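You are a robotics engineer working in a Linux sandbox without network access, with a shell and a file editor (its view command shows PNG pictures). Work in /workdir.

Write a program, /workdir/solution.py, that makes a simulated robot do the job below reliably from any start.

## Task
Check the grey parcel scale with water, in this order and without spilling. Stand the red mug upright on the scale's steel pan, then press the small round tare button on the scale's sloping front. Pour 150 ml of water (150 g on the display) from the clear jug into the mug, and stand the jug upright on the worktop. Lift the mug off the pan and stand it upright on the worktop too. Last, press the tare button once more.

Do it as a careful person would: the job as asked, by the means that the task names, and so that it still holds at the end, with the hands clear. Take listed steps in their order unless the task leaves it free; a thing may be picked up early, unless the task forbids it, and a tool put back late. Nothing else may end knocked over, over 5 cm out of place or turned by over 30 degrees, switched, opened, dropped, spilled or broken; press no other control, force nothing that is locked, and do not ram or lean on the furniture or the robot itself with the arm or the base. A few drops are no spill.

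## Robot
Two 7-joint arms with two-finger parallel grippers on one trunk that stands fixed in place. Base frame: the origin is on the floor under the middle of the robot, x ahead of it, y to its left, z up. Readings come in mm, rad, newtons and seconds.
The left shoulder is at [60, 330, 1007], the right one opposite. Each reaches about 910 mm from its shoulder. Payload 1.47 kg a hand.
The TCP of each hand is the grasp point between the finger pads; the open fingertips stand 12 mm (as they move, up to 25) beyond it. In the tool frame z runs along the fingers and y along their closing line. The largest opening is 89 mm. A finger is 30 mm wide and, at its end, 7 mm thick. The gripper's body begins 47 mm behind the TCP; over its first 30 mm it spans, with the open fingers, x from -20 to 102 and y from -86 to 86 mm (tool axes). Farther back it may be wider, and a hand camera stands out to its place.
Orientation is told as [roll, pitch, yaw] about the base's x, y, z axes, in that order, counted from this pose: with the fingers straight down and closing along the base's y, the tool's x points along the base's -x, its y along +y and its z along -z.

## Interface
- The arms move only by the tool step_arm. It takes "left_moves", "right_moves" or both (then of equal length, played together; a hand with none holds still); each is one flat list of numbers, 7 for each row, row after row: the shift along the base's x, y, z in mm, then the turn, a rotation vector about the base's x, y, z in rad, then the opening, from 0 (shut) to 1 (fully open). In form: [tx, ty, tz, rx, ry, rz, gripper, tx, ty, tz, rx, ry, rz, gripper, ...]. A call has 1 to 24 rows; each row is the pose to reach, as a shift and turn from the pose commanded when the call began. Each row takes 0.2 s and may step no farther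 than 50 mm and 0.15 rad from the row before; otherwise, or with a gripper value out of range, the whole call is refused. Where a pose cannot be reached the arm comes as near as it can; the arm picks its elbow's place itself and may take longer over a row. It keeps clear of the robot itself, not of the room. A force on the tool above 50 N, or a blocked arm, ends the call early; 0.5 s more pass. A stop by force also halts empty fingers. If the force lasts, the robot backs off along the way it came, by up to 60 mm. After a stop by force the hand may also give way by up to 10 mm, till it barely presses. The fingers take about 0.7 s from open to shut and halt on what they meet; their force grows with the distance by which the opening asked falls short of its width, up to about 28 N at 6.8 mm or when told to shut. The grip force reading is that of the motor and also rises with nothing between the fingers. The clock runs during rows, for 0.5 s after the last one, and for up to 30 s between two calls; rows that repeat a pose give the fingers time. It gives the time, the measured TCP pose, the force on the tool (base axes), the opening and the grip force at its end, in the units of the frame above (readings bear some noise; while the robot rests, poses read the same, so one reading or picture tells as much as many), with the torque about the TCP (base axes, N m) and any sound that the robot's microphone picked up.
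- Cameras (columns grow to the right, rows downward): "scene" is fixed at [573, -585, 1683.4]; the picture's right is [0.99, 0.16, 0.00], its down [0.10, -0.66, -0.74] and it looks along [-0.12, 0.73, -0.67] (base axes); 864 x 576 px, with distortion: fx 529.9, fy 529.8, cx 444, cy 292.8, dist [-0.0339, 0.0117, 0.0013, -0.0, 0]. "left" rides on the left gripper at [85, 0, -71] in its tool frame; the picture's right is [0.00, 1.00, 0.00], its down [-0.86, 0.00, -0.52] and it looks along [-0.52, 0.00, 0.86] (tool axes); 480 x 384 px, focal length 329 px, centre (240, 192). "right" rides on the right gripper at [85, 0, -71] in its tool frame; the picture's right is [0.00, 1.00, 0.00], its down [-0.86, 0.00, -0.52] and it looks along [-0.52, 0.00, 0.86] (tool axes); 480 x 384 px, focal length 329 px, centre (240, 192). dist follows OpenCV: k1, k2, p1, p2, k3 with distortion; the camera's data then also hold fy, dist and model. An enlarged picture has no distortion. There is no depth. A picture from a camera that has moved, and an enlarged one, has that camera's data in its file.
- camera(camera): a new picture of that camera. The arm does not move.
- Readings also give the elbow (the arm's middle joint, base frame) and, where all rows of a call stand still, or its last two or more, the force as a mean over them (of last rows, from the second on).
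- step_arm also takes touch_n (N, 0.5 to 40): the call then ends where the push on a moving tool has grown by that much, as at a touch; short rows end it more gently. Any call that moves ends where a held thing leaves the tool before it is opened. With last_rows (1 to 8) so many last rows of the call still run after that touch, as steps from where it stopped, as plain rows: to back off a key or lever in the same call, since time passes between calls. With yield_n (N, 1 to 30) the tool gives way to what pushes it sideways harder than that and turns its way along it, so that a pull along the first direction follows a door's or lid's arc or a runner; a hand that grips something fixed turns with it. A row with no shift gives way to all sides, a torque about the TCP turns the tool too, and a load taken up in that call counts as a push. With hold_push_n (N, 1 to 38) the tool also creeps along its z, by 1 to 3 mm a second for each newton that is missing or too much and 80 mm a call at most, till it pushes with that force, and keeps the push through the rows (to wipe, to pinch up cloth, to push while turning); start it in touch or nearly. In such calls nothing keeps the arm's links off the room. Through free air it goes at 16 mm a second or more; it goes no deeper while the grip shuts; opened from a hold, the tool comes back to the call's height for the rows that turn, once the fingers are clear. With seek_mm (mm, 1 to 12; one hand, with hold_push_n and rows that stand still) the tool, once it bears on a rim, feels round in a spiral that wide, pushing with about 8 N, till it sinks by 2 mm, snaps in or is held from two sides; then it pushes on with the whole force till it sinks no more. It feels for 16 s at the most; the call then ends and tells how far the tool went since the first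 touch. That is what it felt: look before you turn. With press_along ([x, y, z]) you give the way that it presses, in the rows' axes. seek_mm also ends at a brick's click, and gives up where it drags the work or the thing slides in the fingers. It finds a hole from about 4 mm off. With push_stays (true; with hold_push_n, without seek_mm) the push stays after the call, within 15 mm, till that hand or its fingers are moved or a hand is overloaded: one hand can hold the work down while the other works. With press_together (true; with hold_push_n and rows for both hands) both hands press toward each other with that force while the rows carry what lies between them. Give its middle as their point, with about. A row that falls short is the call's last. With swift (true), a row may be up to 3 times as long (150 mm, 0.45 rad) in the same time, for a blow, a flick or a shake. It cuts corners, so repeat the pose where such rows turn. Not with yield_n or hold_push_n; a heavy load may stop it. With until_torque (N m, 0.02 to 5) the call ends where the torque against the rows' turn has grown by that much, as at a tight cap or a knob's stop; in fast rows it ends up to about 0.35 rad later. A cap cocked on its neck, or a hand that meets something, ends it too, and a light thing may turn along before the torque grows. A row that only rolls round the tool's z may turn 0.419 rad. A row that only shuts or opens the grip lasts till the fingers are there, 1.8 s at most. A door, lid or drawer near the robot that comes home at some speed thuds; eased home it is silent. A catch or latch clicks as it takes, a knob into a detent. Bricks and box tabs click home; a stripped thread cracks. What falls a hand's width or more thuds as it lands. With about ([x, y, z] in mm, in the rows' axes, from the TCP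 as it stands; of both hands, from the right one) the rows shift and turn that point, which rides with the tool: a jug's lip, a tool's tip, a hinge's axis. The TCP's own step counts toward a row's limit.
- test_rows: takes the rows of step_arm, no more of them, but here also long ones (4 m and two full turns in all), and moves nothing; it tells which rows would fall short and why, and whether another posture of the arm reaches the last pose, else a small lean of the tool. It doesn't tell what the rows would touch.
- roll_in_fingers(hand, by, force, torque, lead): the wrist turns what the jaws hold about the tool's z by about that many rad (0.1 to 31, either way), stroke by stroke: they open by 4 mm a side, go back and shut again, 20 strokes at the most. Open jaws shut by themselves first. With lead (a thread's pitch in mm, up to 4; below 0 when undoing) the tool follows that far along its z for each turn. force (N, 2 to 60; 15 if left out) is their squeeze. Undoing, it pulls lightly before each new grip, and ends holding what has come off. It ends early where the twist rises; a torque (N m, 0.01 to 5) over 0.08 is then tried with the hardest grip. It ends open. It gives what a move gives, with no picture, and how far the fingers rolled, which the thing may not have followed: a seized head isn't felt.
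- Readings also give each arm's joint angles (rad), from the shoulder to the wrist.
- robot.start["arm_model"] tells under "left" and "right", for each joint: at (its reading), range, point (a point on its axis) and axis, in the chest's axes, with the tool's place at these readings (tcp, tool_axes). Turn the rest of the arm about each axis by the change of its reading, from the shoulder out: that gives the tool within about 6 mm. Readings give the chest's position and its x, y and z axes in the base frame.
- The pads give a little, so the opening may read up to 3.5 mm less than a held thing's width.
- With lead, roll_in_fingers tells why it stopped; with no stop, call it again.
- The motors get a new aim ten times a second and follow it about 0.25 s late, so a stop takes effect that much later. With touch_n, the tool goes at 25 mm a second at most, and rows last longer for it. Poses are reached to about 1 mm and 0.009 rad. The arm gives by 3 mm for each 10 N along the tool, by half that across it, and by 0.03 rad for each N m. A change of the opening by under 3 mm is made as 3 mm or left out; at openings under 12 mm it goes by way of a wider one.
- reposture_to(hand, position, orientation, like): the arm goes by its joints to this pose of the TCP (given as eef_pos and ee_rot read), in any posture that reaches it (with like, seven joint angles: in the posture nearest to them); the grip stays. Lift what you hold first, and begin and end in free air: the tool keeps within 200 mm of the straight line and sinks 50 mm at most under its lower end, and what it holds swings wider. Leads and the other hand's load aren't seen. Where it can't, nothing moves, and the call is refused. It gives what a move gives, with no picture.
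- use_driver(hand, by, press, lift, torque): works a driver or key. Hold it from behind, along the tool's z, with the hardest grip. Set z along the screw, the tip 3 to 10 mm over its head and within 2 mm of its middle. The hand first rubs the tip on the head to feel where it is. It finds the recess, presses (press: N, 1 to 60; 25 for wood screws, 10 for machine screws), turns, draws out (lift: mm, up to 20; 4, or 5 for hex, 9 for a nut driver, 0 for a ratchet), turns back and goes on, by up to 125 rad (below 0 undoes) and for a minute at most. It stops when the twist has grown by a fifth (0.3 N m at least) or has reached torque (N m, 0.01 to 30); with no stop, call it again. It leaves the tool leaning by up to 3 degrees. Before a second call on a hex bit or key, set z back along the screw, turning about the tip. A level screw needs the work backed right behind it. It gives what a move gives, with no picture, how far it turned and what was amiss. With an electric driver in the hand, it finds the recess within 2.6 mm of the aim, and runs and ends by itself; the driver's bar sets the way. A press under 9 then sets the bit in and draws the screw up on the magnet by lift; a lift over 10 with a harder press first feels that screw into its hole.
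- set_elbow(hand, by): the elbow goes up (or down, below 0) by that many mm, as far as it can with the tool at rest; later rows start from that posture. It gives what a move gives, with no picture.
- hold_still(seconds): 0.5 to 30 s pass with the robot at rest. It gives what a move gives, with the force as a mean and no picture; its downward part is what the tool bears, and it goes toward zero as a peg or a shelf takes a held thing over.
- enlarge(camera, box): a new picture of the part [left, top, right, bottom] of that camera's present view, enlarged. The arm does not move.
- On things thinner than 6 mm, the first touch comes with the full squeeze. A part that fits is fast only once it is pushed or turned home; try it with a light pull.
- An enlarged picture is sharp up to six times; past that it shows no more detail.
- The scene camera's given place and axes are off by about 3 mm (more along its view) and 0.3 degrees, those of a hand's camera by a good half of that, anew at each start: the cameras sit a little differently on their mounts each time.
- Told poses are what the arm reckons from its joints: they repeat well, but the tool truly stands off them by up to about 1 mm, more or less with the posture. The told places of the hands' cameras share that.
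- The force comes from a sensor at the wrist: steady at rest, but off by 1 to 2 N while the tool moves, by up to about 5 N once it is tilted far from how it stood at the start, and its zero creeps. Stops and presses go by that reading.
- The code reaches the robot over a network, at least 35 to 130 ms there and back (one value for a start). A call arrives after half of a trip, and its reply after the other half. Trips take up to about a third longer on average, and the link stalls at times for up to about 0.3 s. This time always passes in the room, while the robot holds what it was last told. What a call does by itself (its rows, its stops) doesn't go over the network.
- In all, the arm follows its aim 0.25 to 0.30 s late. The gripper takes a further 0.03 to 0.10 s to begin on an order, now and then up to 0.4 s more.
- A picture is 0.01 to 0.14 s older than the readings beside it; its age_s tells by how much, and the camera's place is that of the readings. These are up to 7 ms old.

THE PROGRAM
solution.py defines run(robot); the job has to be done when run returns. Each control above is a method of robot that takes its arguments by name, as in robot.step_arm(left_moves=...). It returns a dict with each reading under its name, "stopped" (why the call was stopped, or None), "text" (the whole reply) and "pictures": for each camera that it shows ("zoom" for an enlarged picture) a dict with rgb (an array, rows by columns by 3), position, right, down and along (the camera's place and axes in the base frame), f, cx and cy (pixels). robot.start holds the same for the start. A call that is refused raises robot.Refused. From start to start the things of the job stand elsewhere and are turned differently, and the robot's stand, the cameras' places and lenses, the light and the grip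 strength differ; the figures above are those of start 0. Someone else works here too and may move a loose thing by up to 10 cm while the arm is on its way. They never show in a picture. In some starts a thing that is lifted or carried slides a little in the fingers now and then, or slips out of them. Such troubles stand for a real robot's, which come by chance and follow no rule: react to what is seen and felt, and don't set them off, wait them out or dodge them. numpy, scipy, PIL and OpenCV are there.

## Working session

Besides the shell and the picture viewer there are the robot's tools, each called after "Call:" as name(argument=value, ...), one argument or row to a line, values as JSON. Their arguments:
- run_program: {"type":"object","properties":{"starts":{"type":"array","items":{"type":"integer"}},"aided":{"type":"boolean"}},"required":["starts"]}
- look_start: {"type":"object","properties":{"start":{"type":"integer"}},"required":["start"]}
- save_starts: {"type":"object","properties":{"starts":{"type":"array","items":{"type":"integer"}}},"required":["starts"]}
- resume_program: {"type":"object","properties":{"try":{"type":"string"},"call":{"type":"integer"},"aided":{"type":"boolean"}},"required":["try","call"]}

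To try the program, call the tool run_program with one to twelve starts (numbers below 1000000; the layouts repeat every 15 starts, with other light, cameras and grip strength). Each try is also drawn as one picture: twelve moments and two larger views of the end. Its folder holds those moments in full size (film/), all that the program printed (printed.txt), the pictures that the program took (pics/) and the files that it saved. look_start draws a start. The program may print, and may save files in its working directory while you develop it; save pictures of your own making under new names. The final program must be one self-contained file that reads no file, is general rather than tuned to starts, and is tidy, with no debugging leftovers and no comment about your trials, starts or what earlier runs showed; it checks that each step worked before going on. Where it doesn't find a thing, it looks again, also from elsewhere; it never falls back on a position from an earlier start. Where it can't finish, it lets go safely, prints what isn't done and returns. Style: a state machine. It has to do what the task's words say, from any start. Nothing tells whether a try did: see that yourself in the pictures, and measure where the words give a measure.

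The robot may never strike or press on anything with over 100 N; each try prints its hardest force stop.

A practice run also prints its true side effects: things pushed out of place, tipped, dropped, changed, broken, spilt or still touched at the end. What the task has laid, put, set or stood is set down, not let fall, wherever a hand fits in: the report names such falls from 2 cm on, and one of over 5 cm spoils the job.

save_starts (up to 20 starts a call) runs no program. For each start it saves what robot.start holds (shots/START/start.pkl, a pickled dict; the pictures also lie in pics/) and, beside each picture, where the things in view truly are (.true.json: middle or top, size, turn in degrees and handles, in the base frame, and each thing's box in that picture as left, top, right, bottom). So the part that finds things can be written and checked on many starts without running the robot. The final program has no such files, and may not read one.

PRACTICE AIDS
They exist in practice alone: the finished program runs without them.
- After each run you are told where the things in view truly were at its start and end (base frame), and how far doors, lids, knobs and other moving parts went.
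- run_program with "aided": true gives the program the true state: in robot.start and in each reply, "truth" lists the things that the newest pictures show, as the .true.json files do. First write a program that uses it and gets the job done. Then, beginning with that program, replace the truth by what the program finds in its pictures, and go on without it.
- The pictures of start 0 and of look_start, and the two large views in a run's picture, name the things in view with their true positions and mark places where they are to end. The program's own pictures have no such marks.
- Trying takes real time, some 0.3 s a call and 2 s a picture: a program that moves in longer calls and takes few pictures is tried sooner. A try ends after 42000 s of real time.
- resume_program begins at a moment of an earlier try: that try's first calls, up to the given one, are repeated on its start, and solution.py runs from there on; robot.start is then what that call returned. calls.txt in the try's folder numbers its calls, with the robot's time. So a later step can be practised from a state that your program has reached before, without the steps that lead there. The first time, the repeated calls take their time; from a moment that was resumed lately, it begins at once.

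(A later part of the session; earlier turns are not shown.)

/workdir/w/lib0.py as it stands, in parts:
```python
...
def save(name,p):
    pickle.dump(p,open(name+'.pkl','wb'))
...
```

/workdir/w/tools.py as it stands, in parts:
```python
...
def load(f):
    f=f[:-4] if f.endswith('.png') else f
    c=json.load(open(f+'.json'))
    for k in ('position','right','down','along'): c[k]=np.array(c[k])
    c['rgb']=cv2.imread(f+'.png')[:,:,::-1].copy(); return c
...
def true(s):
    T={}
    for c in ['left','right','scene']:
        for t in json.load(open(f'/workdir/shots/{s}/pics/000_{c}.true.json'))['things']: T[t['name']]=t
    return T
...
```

View /workdir/w/a.png

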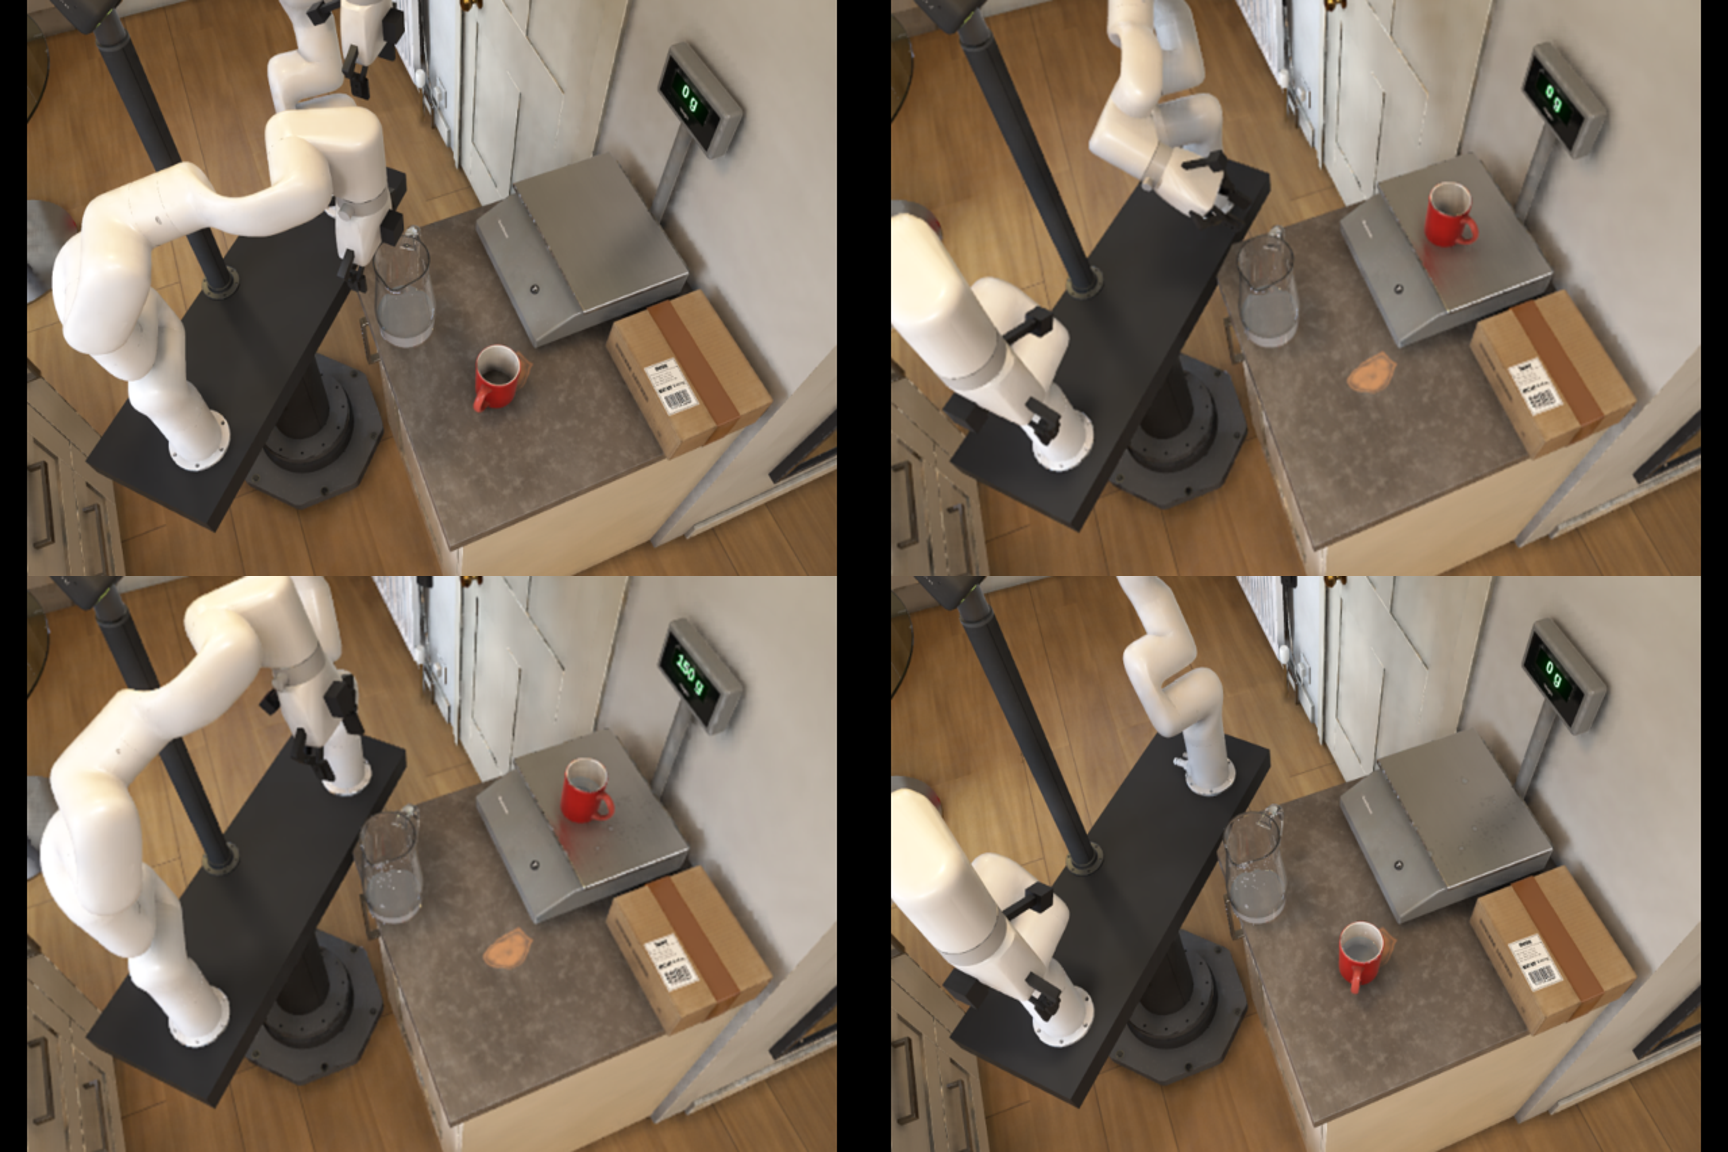

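```bash
cd /workdir && ls src; wc -l src/*; grep -n "def " solution.py | sed -n '95,200p'
```

```text
a_head.py
b_geom.py
c_arm.py
d_ways.py
e_rig.py
f_view.py
g_display.py
h_fit.py
i_jug.py
j_mug.py
j_scale.py
k_eyes.py
m_job.py
   41 src/a_head.py
   97 src/b_geom.py
  298 src/c_arm.py
  257 src/d_ways.py
  134 src/e_rig.py
   76 src/f_view.py
   56 src/g_display.py
   95 src/h_fit.py
   63 src/i_jug.py
  100 src/j_mug.py
   60 src/j_scale.py
   71 src/k_eyes.py
  662 src/m_job.py
 2010 total
1003:def variants(start, frame, offsets):
1010:def scatter(views, model, start, frame, extent, count, reach, keep, mark):
1022:def settle(views, model, start, frame, spread, reaches, slack=FREE, offset=np.zeros(6)):
1040:def grounded(thing, mark, eye, ground):
1046:def narrowing(first, last, rounds):
1050:def best_fit(fits, least_score, least_share=0.3):
1064:def jug_ring(eye):
1068:def jug_rim(eye):
1072:def jug_spout(eye):
1076:def find_jug(view, guess, known=True):
1104:def squareness(jug, eye):
1109:def find_held_jug(view, guess):
1124:def middle_height(tilt):
1129:def mug_body(eye):
1148:def with_handle(view, fit, guess):
1174:def red_patches(view):
1182:def fit_mug(view, start, slack, reach=50):
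1195:def find_mug(view, grounds, slack=4, guess=None):
1200:    def starts(tilt, azimuths):
1222:def button_disc(eye):
1226:def scale_edges(eye):
1238:def dark_spots(view, middle, half_size, count):
1249:def fit_scale(view, start, slack):
1255:def find_scale(view, near, slack):
1268:def find_button(view, scale):
1285:def open_fingers(eye):
1289:def mount_error(picture):
1300:    def __init__(self, rig):
1305:    def wrap_picture(self, camera, picture, blinds=()):
1314:    def outlook(self, camera, blinds=()):
1321:    def picture(self, camera, middle=None, radius=0, blinds=()):
1332:    def pictures(self, points, radius, least=0.4, cameras=CAMERAS, blinds=()):
1341:    def grams(self, camera, scale):
1351:def vantages(point):
1357:def turned_by(before, after):
1366:    def __init__(self, robot):
1377:    def load_pose(self):
1380:    def load_balls(self):
1383:    def room(self, hand, swept=()):
1387:    def ranked(self, hand, ways, room=None):
1390:    def go_to(self, hand, ways, room=None):
1394:            def will_do(q, caution=1.0):
1408:    def park(self, hand):
1413:    def park_both(self):
1417:    def hands_by_nearness(self, point):
1420:    def look_from(self, points, toward, distances, skip, cone=30, swept=()):
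1434:    def recognise(self, name, view, wide=False, slack=4):
1439:    def glance(self, name, cameras=CAMERAS, least=0.4, slack=4, doubt=8):
1462:    def inspect(self, name, slack=4):
1471:    def search(self, finder, name, middle):
1483:    def find(self, name, closely=False):
1491:    def confirm(self, name):
1499:    def refresh_scale(self):
1507:    def find_display_camera(self, swept=()):
1525:    def find_everything(self):
1556:    def __init__(self, robot):
1563:    def begin(self, plans, purpose):
1565:        def offers(plan):
1585:    def draw_back(self):
1592:    def close_in(self, name):
1616:    def pick_up(self, name, least_weight):
1632:    def holds(self):
1636:    def check_hold(self, stopped):
1647:    def carry(self, poses, **pace):
1651:    def carry_back(self, to):
1659:    def set_down(self, rest):
1667:        def tool(height):
1679:    def put_back(self):
1685:    def release(self):
1705:    def let_go(self):
1733:    def __init__(self, robot):
1740:    def survey(self):
1748:    def mug_is_placed(self):
1754:    def mug_spots(self, ground):
1762:    def plan_mug_carrying(self, hand, ground, rests=stood_mugs, tried=(0, 12, 30, 70)):
1775:    def plan_mug_turning(self, hand):
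1789:    def after_mug(self):
1792:    def take_mug(self):
1803:    def stand_mug(self):
1811:    def tare(self):
1832:    def take_jug(self):
1844:    def glance_at_held_jug(self):
1856:    def inspect_held_jug(self):
1864:    def pouring_tool(self, tilt, spare=0):
1867:    def see_spout(self):
1880:    def aim(self):
1896:    def grams(self):
1903:    def tilt_to(self, tilt, degrees=3.0):
1908:    def follow_lip(self):
1915:    def let_run(self):
1940:    def pour(self):
1955:    def stand_jug(self):
1960:    def clear(self):
1983:def run(robot):
2002:def get_clear(job):
```

```bash
cd /workdir && ls runs/031_start310/pics/*.png | xargs -n1 basename | tr '\n' ' '
```

```text
000_left.png 000_right.png 000_scene.png 004_scene.png 005_zoom.png 006_scene.png 008_right.png 009_zoom.png 011_zoom.png 012_scene.png 014_right.png 015_zoom.png 021_left.png 022_zoom.png 024_left.png 027_zoom.png 057_left.png 058_zoom.png 061_zoom.png 067_zoom.png 068_zoom.png 074_right.png 082_zoom.png 083_zoom.png 085_zoom.png 088_zoom.png 094_zoom.png 097_zoom.png 098_zoom.png 100_zoom.png 101_zoom.png 103_zoom.png 105_zoom.png 107_zoom.png 108_zoom.png 111_zoom.png 113_zoom.png 114_zoom.png 116_zoom.png 118_zoom.png 119_zoom.png 121_zoom.png 123_zoom.png 124_zoom.png 127_zoom.png 129_zoom.png 130_zoom.png 131_zoom.png 132_zoom.png 133_zoom.png 134_zoom.png 135_zoom.png 136_zoom.png 137_zoom.png 138_zoom.png 139_zoom.png 140_zoom.png 141_zoom.png 143_zoom.png 144_zoom.png 145_zoom.png 146_zoom.png 147_zoom.png 148_zoom.png 149_zoom.png 150_zoom.png 151_zoom.png 152_zoom.png 153_zoom.png 156_zoom.png 157_zoom.png 187_zoom.png 192_right.png 193_zoom.png 199_left.png 200_zoom.png 202_left.png 204_left.png 234_left.png 235_zoom.png 238_zoom.png 243_zoom.png 246_zoom.png 247_zoom.png 
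```

```bash
cd /workdir && sed -n '1345,1730p' solution.py
```

```text
# ---------------------------------------------------------------- knowing where things are

RIMS = {"mug": circle(MUG_RADIUS, MUG_HEIGHT, 24), "jug": circle(JUG_RADIUS, JUG_HEIGHT, 24)}
TEXT_POINTS = WINDOW + np.array([[x, 0, z] for x in (-50, -17, 17, 50) for z in (-16, 16)])


def vantages(point):
    """Directions from which to look at a thing: steeply from the robot's side, then from its left and right."""
    back = bearing(-point)
    return [apply(turn(Z, back + swing) @ turn(Y, -height), X) for swing, height in ((0, 62), (70, 55), (-70, 55))]


def turned_by(before, after):
    """Degrees by which a standing or lying thing has turned about the vertical."""
    axis = 2 if has_fallen(before) else 0
    return wrap(bearing(after[:3, axis]) - bearing(before[:3, axis]))


class Workplace:
    """What is known of the things, the looks that keep it up to date, and the free hands' moves between them."""

    def __init__(self, robot):
        self.rig = Rig(robot)
        self.eyes = Eyes(self.rig)
        self.scale, self.worktop = None, None
        self.unseen = min(self.rig.tool(hand)[2, 3] for hand in HANDS) - 70
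        self.things = {}                    # poses of the mug and the jug, while no hand holds them
        self.measured = set()               # those of them whose pose a hand's camera gave
        self.parked = set()
        self.busy = None                    # the hand that is at work and can't go to look
        self.load, self.held = None, None   # what that hand holds, and its pose in the tool's frame

    def load_pose(self):
        return self.rig.tool(self.busy) @ self.held

    def load_balls(self):
        return [carry_balls(self.load_pose(), BALLS[self.load])] if self.load else []

    def room(self, hand, swept=()):
        others = np.vstack([self.rig.balls(other(hand)), *self.load_balls(), *swept]) + [0, 0, 0, 15]
        return Room(self.scale, self.worktop, self.unseen, self.things, others)

    def ranked(self, hand, ways, room=None):
        return rank_ways(self.rig.arms[hand], hand, room or self.room(hand), ways, self.rig.joints(hand))

    def go_to(self, hand, ways, room=None):
        """Goes to the beginning of the first of the ranked ways that can be reached, and returns that way."""
        arm, room = self.rig.arms[hand], room or self.room(hand)
        for way in ways[:4]:
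            def will_do(q, caution=1.0):
                return np.abs(q - way.posture).max() < 0.8 and bool(rank_ways(arm, hand, room, [way], q, True, caution))

            self.parked.discard(hand)
            self.rig.grip(hand, min(way.opening, self.rig.opening[hand]))
            try:
                self.rig.go_to_posture(hand, room, way.posture, will_do)
            except NoWay:
                continue
            if will_do(self.rig.joints(hand), 0.3):
                self.rig.grip(hand, way.opening)
                return way
        raise NoWay(f"no way for the {hand} arm")

    def park(self, hand):
        if hand not in self.parked:
            self.go_to(hand, self.ranked(hand, rest_ways(self.rig.arms[hand])))
            self.parked.add(hand)

    def park_both(self):
        for hand in HANDS:
            self.park(hand)

    def hands_by_nearness(self, point):
        return sorted(HANDS, key=lambda hand: norm(self.rig.arms[hand].shoulder - point))

    def look_from(self, points, toward, distances, skip, cone=30, swept=()):
        """Takes a free hand to where its camera sees the points, and returns the hand; or None."""
        for hand in (hand for hand in self.hands_by_nearness(points.mean(0)) if hand != self.busy):
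            if not self.busy:
                self.park(other(hand))
            room = self.room(hand, swept)
            ways = look_ways(room, points, toward, distances, (*skip, "unseen"), cone)
            try:
                self.go_to(hand, self.ranked(hand, ways, room), room)
            except NoWay:
                continue
            return hand
        return None

    def recognise(self, name, view, wide=False, slack=4):
        if name == "jug":
            return find_jug(view, at_height(self.things[name], self.worktop), known=not wide)
        return find_mug(view, (self.worktop, self.scale[2, 3]), slack, self.things[name])

    def glance(self, name, cameras=CAMERAS, least=0.4, slack=4, doubt=8):
        """Looks for the thing with the cameras as they are, and tells whether one finds it.

        Where the scene camera sees it within doubt mm of where a hand's camera did, it is the camera that is off.
        """
        known = self.things[name]
        blinds = [balls + [0, 0, 0, 12] for balls in self.load_balls()]
        for view in self.eyes.pictures(apply(known, RIMS[name]), 210, least, cameras, blinds):
            seen = self.recognise(name, view, slack=slack)
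            if seen is None:
                continue
            if view.camera in HANDS:
                self.things[name], self.measured = seen, self.measured | {name}
                return True
            if abs(seen[2, 3] - known[2, 3]) < 25 and not has_fallen(seen) and not has_fallen(known):
                seen = grounded(seen, RIMS[name].mean(0), view.eye, known[2, 3])
            if name in self.measured and norm(seen[:3, 3] - known[:3, 3]) < doubt:
                self.eyes.scene_error += seen[:3, 3] - known[:3, 3]
            else:
                self.things[name], self.measured = seen, self.measured - {name}
            return True
        return False

    def inspect(self, name, slack=4):
        """Looks closely at the thing with a free hand's camera, from one side after the other till it is found."""
        rim = apply(self.things[name], RIMS[name][::3] * [1.9, 1.9, 1])
        for toward, distances in zip(vantages(rim.mean(0)), ((300, 380), (380, 460), (380, 460))):
            hand = self.look_from(rim, toward, distances, (name, "worktop"))
            if hand and self.glance(name, (hand,), slack=slack):
                return True
        return False

    def search(self, finder, name, middle):
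        """Searches whole pictures: the scene camera's, then the hands' from round about the point middle."""
        found = finder(self.eyes.picture("scene"))
        for aside, side in ((0, 0), (0, 1), (0, 2), (250, 0), (-250, 0)):
            if found is None:
                spot = middle + aside * Y
                hand = self.look_from(spot[None], vantages(spot)[side], (420, 500, 580), tuple(self.things))
                found = hand and finder(self.eyes.picture(hand))
        if found is None:
            raise Trouble(f"the {name} isn't found")
        return found

    def find(self, name, closely=False):
        """The thing's pose: by a glance, else by a close look, else by a search of the worktop."""
        if not (not closely and self.glance(name) or self.inspect(name) or closely and self.glance(name)):
            self.things[name] = self.search(lambda view: self.recognise(name, view, True), name,
                                            apply(self.things[name], RIMS[name].mean(0)))
            self.measured.discard(name)
        return self.things[name]

    def confirm(self, name):
        """Makes sure that the thing has not been moved, as far as it is in view; tells whether it is."""
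        before = self.things[name]
        seen = self.glance(name)
        if norm(self.things[name][:3, 3] - before[:3, 3]) > 20:
            raise Trouble(f"the {name} has been moved")
        return seen

    def refresh_scale(self):
        """Finds the scale anew in the scene camera's picture, as far as the arms leave it in view."""
        for view in self.eyes.pictures(apply(self.scale, PAN_CORNERS), 330, 0.5, ("scene",)):
            start = at_height(self.scale, self.worktop + PAN_HEIGHT)
            fit = best_fit([fit_scale(view, start, 4)], 0.6, 0.5)
            seen = fit.pose if fit else find_scale(view, raised(start, -PAN_HEIGHT)[:3, 3], 4)
            self.scale = self.scale if seen is None else seen

    def find_display_camera(self, swept=()):
        """A camera that reads the display past the balls in swept, and the reading."""
        text, front = apply(self.scale, TEXT_POINTS), -self.scale[:3, 1]
        for camera in (camera for camera in CAMERAS if camera != self.busy):
            view = self.eyes.outlook(camera, swept)
            clear = camera == "scene" or not swept or ball_gap(self.rig.balls(camera)[None], np.vstack(swept))[0] > 20
            if clear and unit(view.eye - text.mean(0)) @ front > 0.35 and view.sees(text, spare=12).all():
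                grams = self.eyes.grams(camera, self.scale)
                if grams is not None:
                    return camera, grams
        for swing, rise, cone in ((0, 0.3, 55), (40, 0.6, 40), (-40, 0.6, 40)):
            toward = apply(turn(Z, swing), front) + rise * Z
            hand = self.look_from(text, toward, (450, 600, 750, 900), ("display", "post", "wall"), cone, swept)
            grams = self.eyes.grams(hand, self.scale) if hand else None
            if grams is not None:
                return hand, grams
        raise Trouble("the display can't be read")

    def find_everything(self):
        """The first survey. The mug gives the worktop's height and the scene camera's error, which the glass needs."""
        shoulders = np.mean([arm.shoulder for arm in self.rig.arms.values()], 0)
        grounds = shoulders[2] + np.arange(-370, 100, 60)
        mug = self.search(lambda view: find_mug(view, grounds, 25), "mug", shoulders + 550 * X)
        for view in self.eyes.pictures(apply(mug, RIMS["mug"]), 130, cameras=("scene",)):
            mug = next(T for T in (find_mug(view, mug[2, 3] + np.array([-40, 0, 40]), 25), mug) if T is not None)
        self.scale = self.search(lambda view: find_scale(view, mug[:3, 3], 20), "scale", mug[:3, 3] + 150 * X)
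        self.things, self.worktop = {"mug": mug}, self.scale[2, 3] - PAN_HEIGHT
        self.unseen = min(self.unseen, self.worktop + JUG_HEIGHT + 10)
        if not self.inspect("mug", slack=12):
            raise Trouble("the mug isn't seen from near by")
        self.worktop = self.things["mug"][2, 3]
        self.glance("mug", ("scene",), doubt=25)
        self.refresh_scale()
        front = shift(apply(self.scale, [0, -300, 0]) * [1, 1, 0] + self.worktop * Z)
        self.things["jug"] = self.search(lambda view: find_jug(view, front, known=False), "jug", apply(front, 150 * Z))
        self.find("jug", closely=True)
        self.unseen = None


# ---------------------------------------------------------------- taking and setting down

HELD_WIDTHS = {FULL_OPENING: (70, 85), RIM_OPENING: (1, 16), HANDLE_OPENING: (9, 28)}   # by the opening before
UPRIGHT_SAG, TILTED_SAG = 13, 4.5   # degrees by which the jug sags in the fingers
AWKWARD_COST = 4.5                  # of a way that runs close to obstacles or to the joints' ends


class Handling(Workplace):
    """The work of the busy hand."""

    def __init__(self, robot):
        super().__init__(robot)
        self.way = None                     # the way that the hand is on
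        self.retreat = None                 # the shift that gets it clear, while it is close to something
        self.trail = []                     # the poses through which it has carried its load
        self.unladen = 0.0                  # its force reading without the load

    def begin(self, plans, purpose):
        """Puts one hand at the beginning of the best way that the first workable plan(hand) gives."""
        def offers(plan):
            """The nearer hand's ways at once if they are easy, else those of both hands in the order of their cost."""
            awkward = []
            for hand in self.hands_by_nearness(self.scale[:3, 3]):
                self.park(other(hand))
                ways = plan(hand)
                if ways and ways[0].cost < AWKWARD_COST:
                    yield ways
                elif ways:
                    awkward.append(ways)
            yield from sorted(awkward, key=lambda ways: ways[0].cost)

        for ways in itertools.chain.from_iterable(map(offers, plans)):
            hand = ways[0].hand
            self.park(other(hand))
            with contextlib.suppress(NoWay):
                self.way, self.busy = self.go_to(hand, ways), hand
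                return self.way
        raise NoWay(f"neither arm has a way to {purpose}")

    def draw_back(self):
        hand, retreat = self.busy, self.retreat
        self.busy, self.retreat = None, None
        stopped = self.rig.follow(hand, [retreat @ self.rig.aim[hand]], mm=15)
        if stopped and stopped != OUT_OF_REACH:
            raise Trouble(f"the {hand} hand can't draw back: {stopped}")

    def close_in(self, name):
        """Brings the open fingers round the thing, with a look before each stage and before they shut."""
        way, planned = self.way, self.things[name]
        if not self.glance(name, least=0.15):
            if not self.inspect(name):
                raise Trouble(f"the {name} isn't where it was")
            self.park(other(way.hand))
        self.confirm("jug" if name == "mug" else "mug")
        take, round_ = way.take, name == "mug" and not has_fallen(planned)
        for distance in (50, 0, None):
            seen = self.things[name]
            turned = turned_by(planned, seen)
            better = (shift(apply(seen, MUG_MIDDLE)) @ turn(Z, 0 if round_ else turned)
                      @ shift(-apply(planned, MUG_MIDDLE)) @ way.take)
            if (norm(better[:3, 3] - take[:3, 3]) > (8 if distance is None else 12)
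                    or np.degrees(norm(step_between(planned, seen)[1])) > (16 if round_ else 11)):
                raise Trouble(f"the {name} has been moved")
            if distance is not None:
                take, self.retreat = better, shift(-(STAND_OFF - distance) * better[:3, 2])
                self.rig.move(way.hand, [back_off(take, distance)], mm=8, touch_n=6)
                if not has_fallen(planned):
                    self.glance(name, least=0.25)
        return take

    def pick_up(self, name, least_weight):
        """Takes and lifts the thing, and returns its weight."""
        hand = self.busy
        self.unladen = self.rig.borne(hand)
        take = self.close_in(name)
        self.rig.grip(hand, 0)
        if not self.holds():
            raise Trouble(f"the fingers have missed the {name}")
        self.load, self.held, self.trail = name, self.way.held, [take]
        del self.things[name]
        self.carry([raised(take, 15), *self.way.legs["lift"].poses[name == "jug":]], mm=10, degrees=2)
        weight = self.rig.borne(hand) - self.unladen
        if weight < least_weight:
            raise Trouble(f"the {name} has not come up with the hand")
        return weight

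    def holds(self):
        least, most = HELD_WIDTHS[self.way.opening]
        return least < self.rig.width(self.busy) < most

    def check_hold(self, stopped):
        """Raises a Trouble after a move that was stopped, or on which the load was lost."""
        if stopped:
            self.rig.wait(0.5)
        if not self.holds() or "left the tool" in (stopped or ""):
            name = self.load
            self.release()
            raise Trouble(f"the {name} has slipped out of the fingers")
        if stopped:
            raise Trouble(f"the {self.busy} arm stopped with the {self.load}: {stopped}")

    def carry(self, poses, **pace):
        self.trail += poses
        self.check_hold(self.rig.follow(self.busy, poses, **pace))

    def carry_back(self, to):
        """Goes back along the trail, as far as its pose number to."""
        here = self.rig.aim[self.busy]
        apart = [norm(d) + 300 * norm(w) for d, w in (step_between(here, T) for T in self.trail)]
        back = self.trail[to:max(int(np.argmin(apart)), to) + 1][::-1]
        self.check_hold(self.rig.follow(self.busy, back, mm=18, degrees=3))
        self.trail = self.trail[:to + 1]

    def set_down(self, rest):
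        """Lowers the load to about the tool pose rest, till the ground bears it, and lets go of it.

        The jug is tipped back by as much as it sags, which is less as the ground takes it over.
        """
        hand, held, share = self.busy, self.way.held, 1.0
        sag = UPRIGHT_SAG if self.load == "jug" else 0

        def tool(height):
            return raised(rest @ held @ turn(Y, sag * share, HANDLE_BAR) @ inv(held), height)

        self.check_hold(self.rig.follow(hand, [tool(38)], mm=10, degrees=2))
        weight = max(self.rig.borne(hand) - self.unladen, 2.0)
        for height in (*range(34, 18, -4), *range(18, -25, -2)):
            self.check_hold(self.rig.step(hand, [tool(height)]))
            share = min(share, (-self.rig.read(hand, "contact_force")[2] - self.unladen) / weight)
            if share < 0.05:
                return self.release()
        raise Trouble(f"the {self.load} has found no ground")

    def put_back(self):
        with contextlib.suppress(NoWay):
            self.park(other(self.busy))
        self.carry_back(2)
        self.set_down(self.trail[0])

    def release(self):
        """Opens the fingers and draws them back: level out of the jug's handle, along the tool from the mug."""
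        hand, name, here = self.busy, self.load, self.rig.aim[self.busy]
        thing = here @ self.way.held
        over_pan = np.all(np.abs(apply(inv(self.scale), thing[:3, 3])[:2]) < PAN_CORNERS[2, :2])
        ground = self.scale[2, 3] if over_pan else self.worktop
        laid = name == "mug" and lean_of(thing) > 80
        self.things[name], self.load = thing if laid else standing([*thing[:2, 3], ground], heading_of(thing)), None
        self.measured.discard(name)
        self.rig.grip(hand, LOOSE_OPENING if name == "jug" else self.way.opening)
        out = -45 * unit(here[:3, 2] * [1, 1, name == "mug"])
        self.retreat = shift(-STAND_OFF * here[:3, 2] - out)
        if self.rig.follow(hand, [shift(out) @ here], mm=5, touch_n=6):
            # A finger has caught on the thing: it is brought back to the middle of its play.
            self.glance(name, least=0.25)
            aside = (self.things[name] @ inv(self.way.held) - here)[:3, 3] @ here[:3, 1]
            middle = here @ shift(0, np.clip(aside, -10, 10), 0)
            self.rig.follow(hand, [middle, shift(out) @ middle], mm=5, touch_n=12)
        self.draw_back()

    def let_go(self):
        """After a trouble: stands what is held where it was taken from, and gets the hand clear."""
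        for _ in range(2):
            try:
                if self.load:
                    self.put_back()
            except Trouble as trouble:
                print(f"setting the load down: {trouble}")
        if self.load:
            self.release()
        if self.retreat is not None:
            self.rig.grip(self.busy, self.way.opening)
            self.draw_back()
        self.busy = None


# ---------------------------------------------------------------- the job

EMPTY_JUG_GRAMS = 890
WATER_HELD = ((0, 25, 75, 145, 235, 330, 440, 550, 790, 1160), (89, 86, 83, 80, 77, 74, 71, 68, 62, 50))  # ml at tilts
ML_PER_DEGREE = 30
LOOK_TIME = 0.12                    # seconds that a reading of the display takes
DISPLAY_STEP = 5                    # grams


class Job(Handling):
```

```bash
cd /workdir && sed -n '1730,2010p' solution.py; cat w/show.py
```

```text
class Job(Handling):
    """The states. Each does its step, checks it and returns the name of the next state."""

    def __init__(self, robot):
        super().__init__(robot)
        self.mug_home = None                # where the mug stood on the worktop
        self.brimming = None                # the tilt at which the water in the jug is about to run
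        self.display_camera = None
        self.tared, self.poured = False, False

    def survey(self):
        self.park_both()
        self.find_everything()
        self.mug_home = self.things["mug"][:3, 3]
        return "take_mug"

    # ------------------------------------------------ the mug

    def mug_is_placed(self):
        """Whether the mug stands upright where it belongs: on the pan, or after the pouring on the worktop."""
        x, y, z = apply(inv(self.scale), self.things["mug"][:3, 3])
        there = z < -PAN_HEIGHT / 2 if self.poured else abs(x) < 110 and -85 < y < 20 and abs(z) < 25
        return there and not has_fallen(self.things["mug"])

    def mug_spots(self, ground):
        """Places for the mug's foot, with their costs."""
        if ground == "scale":
            return [(apply(self.scale, [x, y, 0]), cost) for x, y, cost in ((0, -40, 0), (60, -50, 0.6))]
        x, y, _ = apply(inv(self.scale), self.mug_home)
        places = ((x, y, 0), (x, -320, 0.3), (x - 60, -300, 0.6), (150, -310, 0.8), (200, -370, 1.2))
        return [(apply(self.scale, [x, y, 0]) * [1, 1, 0] + self.worktop * Z, cost) for x, y, cost in places]

    def plan_mug_carrying(self, hand, ground, rests=stood_mugs, tried=(0, 12, 30, 70)):
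        """Ways to take the mug and to rest it on the ground. The holds are tried in batches, the best first."""
        arm, room, spots = self.rig.arms[hand], self.room(hand), self.mug_spots(ground)
        holds = self.ranked(hand, mug_taking(arm, room, righting=rests is stood_mugs))
        for first, last in zip(tried, tried[1:]):
            ways = []
            for hold, (spot, cost) in itertools.product(holds[first:last], spots):
                ways += mug_carrying(room, hold, [(end, cost + more) for end, more in rests(arm, hold, spot)])
            ways = self.ranked(hand, ways)
            if ways:
                return ways
        return []

    def plan_mug_turning(self, hand):
        """Ways to lay a fallen mug down elsewhere, so that it can be stood up from there."""
        self.park(hand)
        fallen, ways = self.things["mug"], self.plan_mug_carrying(hand, "worktop", laid_mugs)
        ends = list({(way.put @ way.held).round().astype(int).tobytes(): way for way in ways[::-1]}.values())
        try:
            for way in sorted(ends, key=lambda way: way.cost)[:30]:
                self.things["mug"] = way.put @ way.held
                if any(self.plan_mug_carrying(either, "worktop", tried=(0, 3)) for either in HANDS):
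                    return [way]
        finally:
            self.things["mug"] = fallen
        return []

    def after_mug(self):
        return "take_jug" if self.tared and not self.poured else "tare"

    def take_mug(self):
        mug = self.find("mug", closely="mug" not in self.measured)
        if self.mug_is_placed():
            return self.after_mug()
        # Where it can't be done in one go, the mug is first put elsewhere on the worktop, for another grasp.
        grounds = ("worktop",) if self.poured else ("scale", "worktop")
        plans = [functools.partial(self.plan_mug_carrying, ground=ground) for ground in grounds]
        self.begin(plans + [self.plan_mug_turning] * has_fallen(mug), "carry the mug")
        self.pick_up("mug", 1.5)
        return "stand_mug"

    def stand_mug(self):
        self.carry(self.way.legs["carry"].poses, mm=20, degrees=4)
        self.set_down(self.way.put)
        self.find("mug")
        return self.after_mug() if self.mug_is_placed() else "take_mug"

    # ------------------------------------------------ the button

    def tare(self):
        self.refresh_scale()
        way = self.begin([lambda hand: self.ranked(hand, press_ways(self.scale))], "press the button")
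        button, normal, press = apply(self.scale, BUTTON), self.scale[:3, :3] @ SLOPE, way.press
        sightings = (find_button(view, self.scale) for view in self.eyes.pictures(button[None], 45, 1))
        press = shift(next((seen for seen in sightings if seen is not None), button) - button) @ press
        self.retreat = shift(self.rig.aim[way.hand][:3, 3] - way.press[:3, 3])
        self.rig.move(way.hand, [shift(15 * normal) @ press], mm=18, touch_n=8)
        for force in (6, 8, 10, 12):
            stopped = self.rig.follow(way.hand, [shift(-20 * normal) @ press], mm=2, touch_n=force)
            if not stopped or "click" in self.rig.reading["text"]:
                break
        self.draw_back()
        grams = self.find_display_camera()[1]
        if grams != 0:
            raise Trouble(f"the display shows {grams} g after the press")
        self.tared = True
        return "clear" if self.poured else "take_jug"

    # ------------------------------------------------ the jug

    def take_jug(self):
        self.find("mug")
        if not self.mug_is_placed():
            return "take_mug"
        self.find("jug", closely=True)
        eye = self.eyes.outlook("scene").eye
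        self.begin([lambda hand: self.ranked(hand, pour_ways(self.rig.arms[hand], self.room(hand), eye))], "pour")
        water = self.pick_up("jug", 6) / 9.81e-3 - EMPTY_JUG_GRAMS
        self.brimming = float(np.interp(water, *WATER_HELD))
        self.held = self.way.held @ turn(Y, -TILTED_SAG, HANDLE_BAR)
        return "aim"

    def glance_at_held_jug(self):
        """Finds how the jug sits in the fingers, if a camera looks into its mouth; tells whether it did."""
        jug = self.load_pose()
        sag = turn(Y, np.interp(lean_of(jug), (0, 50), (TILTED_SAG - UPRIGHT_SAG, 0)), HANDLE_BAR)
        cameras = [c for c in ("scene", other(self.busy)) if squareness(jug @ sag, self.eyes.outlook(c).eye) > 0.3]
        for view in self.eyes.pictures(apply(jug @ sag, RIMS["jug"]), 110, 0.6, cameras):
            seen = find_held_jug(view, jug @ sag)
            if seen is not None:
                self.held = inv(self.rig.tool(self.busy)) @ seen @ inv(sag)
                return True
        return False

    def inspect_held_jug(self):
        """The same, with the free hand's camera where the others don't show it."""
        if self.glance_at_held_jug():
            return True
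        jug = self.load_pose()
        return any(self.look_from(apply(jug, RIMS["jug"][::3]), toward, (350, 460, 600), ("mug",), 42)
                   and self.glance_at_held_jug() for toward in (jug[:3, 2], jug[:3, 2] + Z))

    def pouring_tool(self, tilt, spare=0):
        return pouring_jug(self.things["mug"], self.way.heading, tilt, spare) @ inv(self.held)

    def see_spout(self):
        """Finds how the jug sits in the fingers: here, or else farther and farther back along the way it came."""
        trail = self.trail
        if self.inspect_held_jug():
            return
        for back_to in (len(trail) // 2, len(self.way.legs["lift"].poses), 2):
            self.park(other(self.busy))
            self.carry_back(back_to)
            if self.inspect_held_jug():
                self.park(other(self.busy))
                return self.carry(trail[back_to + 1:], mm=18, degrees=3)
        raise Trouble("the jug's spout isn't seen")

    def aim(self):
        self.carry(self.way.legs["carry"].poses, mm=18, degrees=3)
        if not self.confirm("mug"):
            self.inspect("mug")
            self.park(other(self.busy))
        if not self.mug_is_placed():
            raise Trouble("the mug has been moved")
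        self.carry([self.pouring_tool(tilt, 25) for tilt in (46, 52)], mm=10, degrees=2)
        self.see_spout()
        arm = self.rig.arms[self.busy]
        poses = [self.pouring_tool(tilt, 10) for tilt in (55, 60)] + [self.pouring_tool(tilt) for tilt in (70, 80, 90)]
        tools, links = arm.balls(arm.track(poses, self.rig.joints(self.busy)))
        self.display_camera, _ = self.find_display_camera([*links, *carry_balls(tools @ self.held, BALLS["jug"])])
        self.carry([self.pouring_tool(min(61, self.brimming - 12), 8)], mm=10, degrees=2)
        return "pour"

    def grams(self):
        for _ in range(4):
            grams = self.eyes.grams(self.display_camera, self.scale)
            if grams is not None:
                return grams
        raise Trouble("the display can't be read")

    def tilt_to(self, tilt, degrees=3.0):
        now = lean_of(self.rig.aim[self.busy] @ self.held)
        tilts = np.linspace(now, tilt, int(abs(tilt - now) / degrees) + 2)[1:]
        self.check_hold(self.rig.step(self.busy, [self.pouring_tool(t) for t in tilts]))

    def follow_lip(self):
        """Keeps track of the lip as the jug creeps in the fingers. The tilt is left as reckoned, for a steady flow."""
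        before = self.held
        if self.glance_at_held_jug():
            crept = apply(self.held, LIP) - apply(before, LIP)
            self.held = shift(np.clip(crept / 2, -3, 3)) @ before

    def let_run(self):
        """Tilts the jug on, ever more slowly, till the last of the water trickles in."""
        tilt, readings = self.brimming - 2, []
        self.tilt_to(tilt)
        now = self.rig.reading["time"]
        for look in range(200):
            grams = self.grams()
            if grams >= TARGET_GRAMS:
                break
            now = max(now, self.rig.reading["time"]) + LOOK_TIME
            readings.append((now, grams))
            times, amounts = (np.array(readings) - [now, 0]).T
            recent = times >= min(-2.2, times[-3:][0])
            flow, amount = np.polyfit(times[recent], amounts[recent], 1) if len(times) > 2 else (0, grams)
            missing = TARGET_GRAMS - DISPLAY_STEP / 2 - np.clip(amount, grams - DISPLAY_STEP / 2, grams + 1)
            if tilt > min(self.brimming + 12 + (grams - amounts[0]) / 20, POUR_END + 5):
                raise Trouble("the water doesn't reach the mug")
            if missing > 1.4 * flow:
                wanted = np.clip(missing / 2.8, 5, 22)
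                tilt += np.clip(0.8 * flow / ML_PER_DEGREE + 0.06 * (wanted - flow), -1.5, 1.2)
                self.tilt_to(tilt)
                if look % 2 and missing > 30:
                    self.follow_lip()
        self.brimming = tilt - 1

    def pour(self):
        self.glance_at_held_jug()
        grams = self.grams()
        if grams >= TARGET_GRAMS:
            self.poured = True
            print(f"The display shows {grams} g" + (", which is too much." if grams > TARGET_GRAMS else "."))
            return "stand_jug"
        try:
            self.let_run()
        finally:
            if self.load:
                self.tilt_to(58, 4)
        self.rig.wait(1)
        return "pour"

    def stand_jug(self):
        self.put_back()
        self.find("jug")
        return "take_mug"

    def clear(self):
        self.park_both()
        self.find("jug")
        self.find("mug")
        self.park_both()
        return "done" if self.mug_is_placed() else "take_mug"


# For each state: what is left undone if it fails for good, and the state that tries it again.
STATES = {
    "survey": ("finding the mug, the jug and the scale", "survey"),
    "take_mug": ("taking the mug", "take_mug"),
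    "stand_mug": ("standing the mug in its place", "take_mug"),
    "tare": ("pressing the tare button", "tare"),
    "take_jug": ("taking the jug", "take_jug"),
    "aim": ("bringing the jug over the mug", "take_jug"),
    "pour": ("pouring 150 g", "take_jug"),
    "stand_jug": ("standing the jug on the worktop", "take_mug"),
    "clear": ("the last look at the mug and the jug", "clear"),
}
MOST_STEPS, MOST_TROUBLES = 60, 7


def run(robot):
    job, state, troubles = Job(robot), "survey", collections.Counter()
    for _ in range(MOST_STEPS):
        try:
            state = getattr(job, state)()
        except Trouble as trouble:
            print(f"{STATES[state][0]}: {trouble}")
            troubles[state] += 1
            if troubles[state] >= MOST_TROUBLES:
                break
            state = STATES[state][1]
            get_clear(job)
        if state == "done":
            print("The scale is checked.")
            return
    get_clear(job)
    print(f"Not done: {STATES[state][0]}, and the steps after it.")


def get_clear(job):
    try:
        job.let_go()
    except Trouble as trouble:
        print(f"getting the hand clear: {trouble}")
exec(open('/workdir/w/data.py').read())
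ims=[]
for a in sys.argv[1:]:
    r,n=a.split(':')
    for k in n.split(','):
        f=glob.glob(f'/workdir/runs/{r}/v{int(k):03d}_*.pkl')[0]; d=sample(f); v=d['views'][0]
        im=v.rgb[:,:,::-1].copy(); im=fit(im,330); ims.append(label(im,d['tag']+' '+v.camera))
        print(d['tag'],{k:(t.get('centre'),t.get('tilt'),t.get('yaw'),t.get('handles')) for k,t in d.get('fresh',{}).items() if k in('mug',)})
mont(ims,'w/a.png',3)
```

```bash
cd /workdir && cat > w/mp.py <<'E'
import sys,glob
from PIL import Image,ImageDraw
def mp(files,out='w/a.png',cols=4,size=420):
    rows=(len(files)+cols-1)//cols
    W=Image.new('RGB',(cols*size,rows*size))
    for i,f in enumerate(files):
        im=Image.open(f).convert('RGB'); im.thumbnail((size,size)) if max(im.size)>size else None
        k=size/max(im.size); im=im.resize((int(im.width*k),int(im.height*k)))
        ImageDraw.Draw(im).text((3,3),f.split('/')[1][-8:]+' '+f.split('/')[-1],fill=(255,255,0))
        W.paste(im,((i%cols)*size,(i//cols)*size))
    W.save(out)
if __name__=='__main__':
    fs=[]
    for a in sys.argv[1:]:
        r,n=a.split(':')
        for k in n.split(','):
            fs+=glob.glob(f'runs/{r}/pics/{int(k):03d}_*.png')
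    mp(fs)
E
python3 w/mp.py 031_start310:82,83,85,88,94,97,100,107,113,118,123,129,156,187,193,246; python3 - <<'E'
import json,glob
f=glob.glob('/workdir/shots/10/pics/*scene*.true.json')+glob.glob('/workdir/shots/130/pics/*scene*.true.json')
d=json.load(open(f[0]))
for t in (d if isinstance(d,list) else d.get('things',d)):
    print(str(t)[:260])
E
```

```text
{'name': 'mug', 'centre': [602.0, -80.0, 957.0], 'size': [116.0, 78.0, 95.0], 'yaw': -99.0, 'tilt': 0, 'foot_top_z': [910.0, 1005.0], 'handles': [[594.0, -133.0, 965.0]], 'box': [453, 339, 500, 408]}
{'name': 'parcel scale pan', 'top': [684.0, 285.0, 1015.0], 'size': [296.0, 220.0], 'yaw': -45.0}
{'name': 'parcel scale tare button', 'centre': [611.0, 127.0, 974.0], 'handles': [[610.0, 126.0, 976.0]], 'moves': 'slides', 'axis': [0.36, 0.36, -0.86], 'now': -0.0, 'shut_open': [0.0, 2.0], 'box': [496, 277, 505, 286]}
{'name': 'water jug', 'centre': [388.0, 18.0, 1015.0], 'size': [175.0, 119.0, 210.0], 'yaw': 102.0, 'tilt': 0, 'foot_top_z': [910.0, 1120.0], 'handles': [[371.0, 96.0, 1044.0]], 'box': [335, 235, 402, 358]}
{'name': 'short worktop', 'top': [679.0, 85.0, 910.0], 'size': [560.0, 480.0], 'yaw': 45.0, 'box': [310, 199, 659, 548]}
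```

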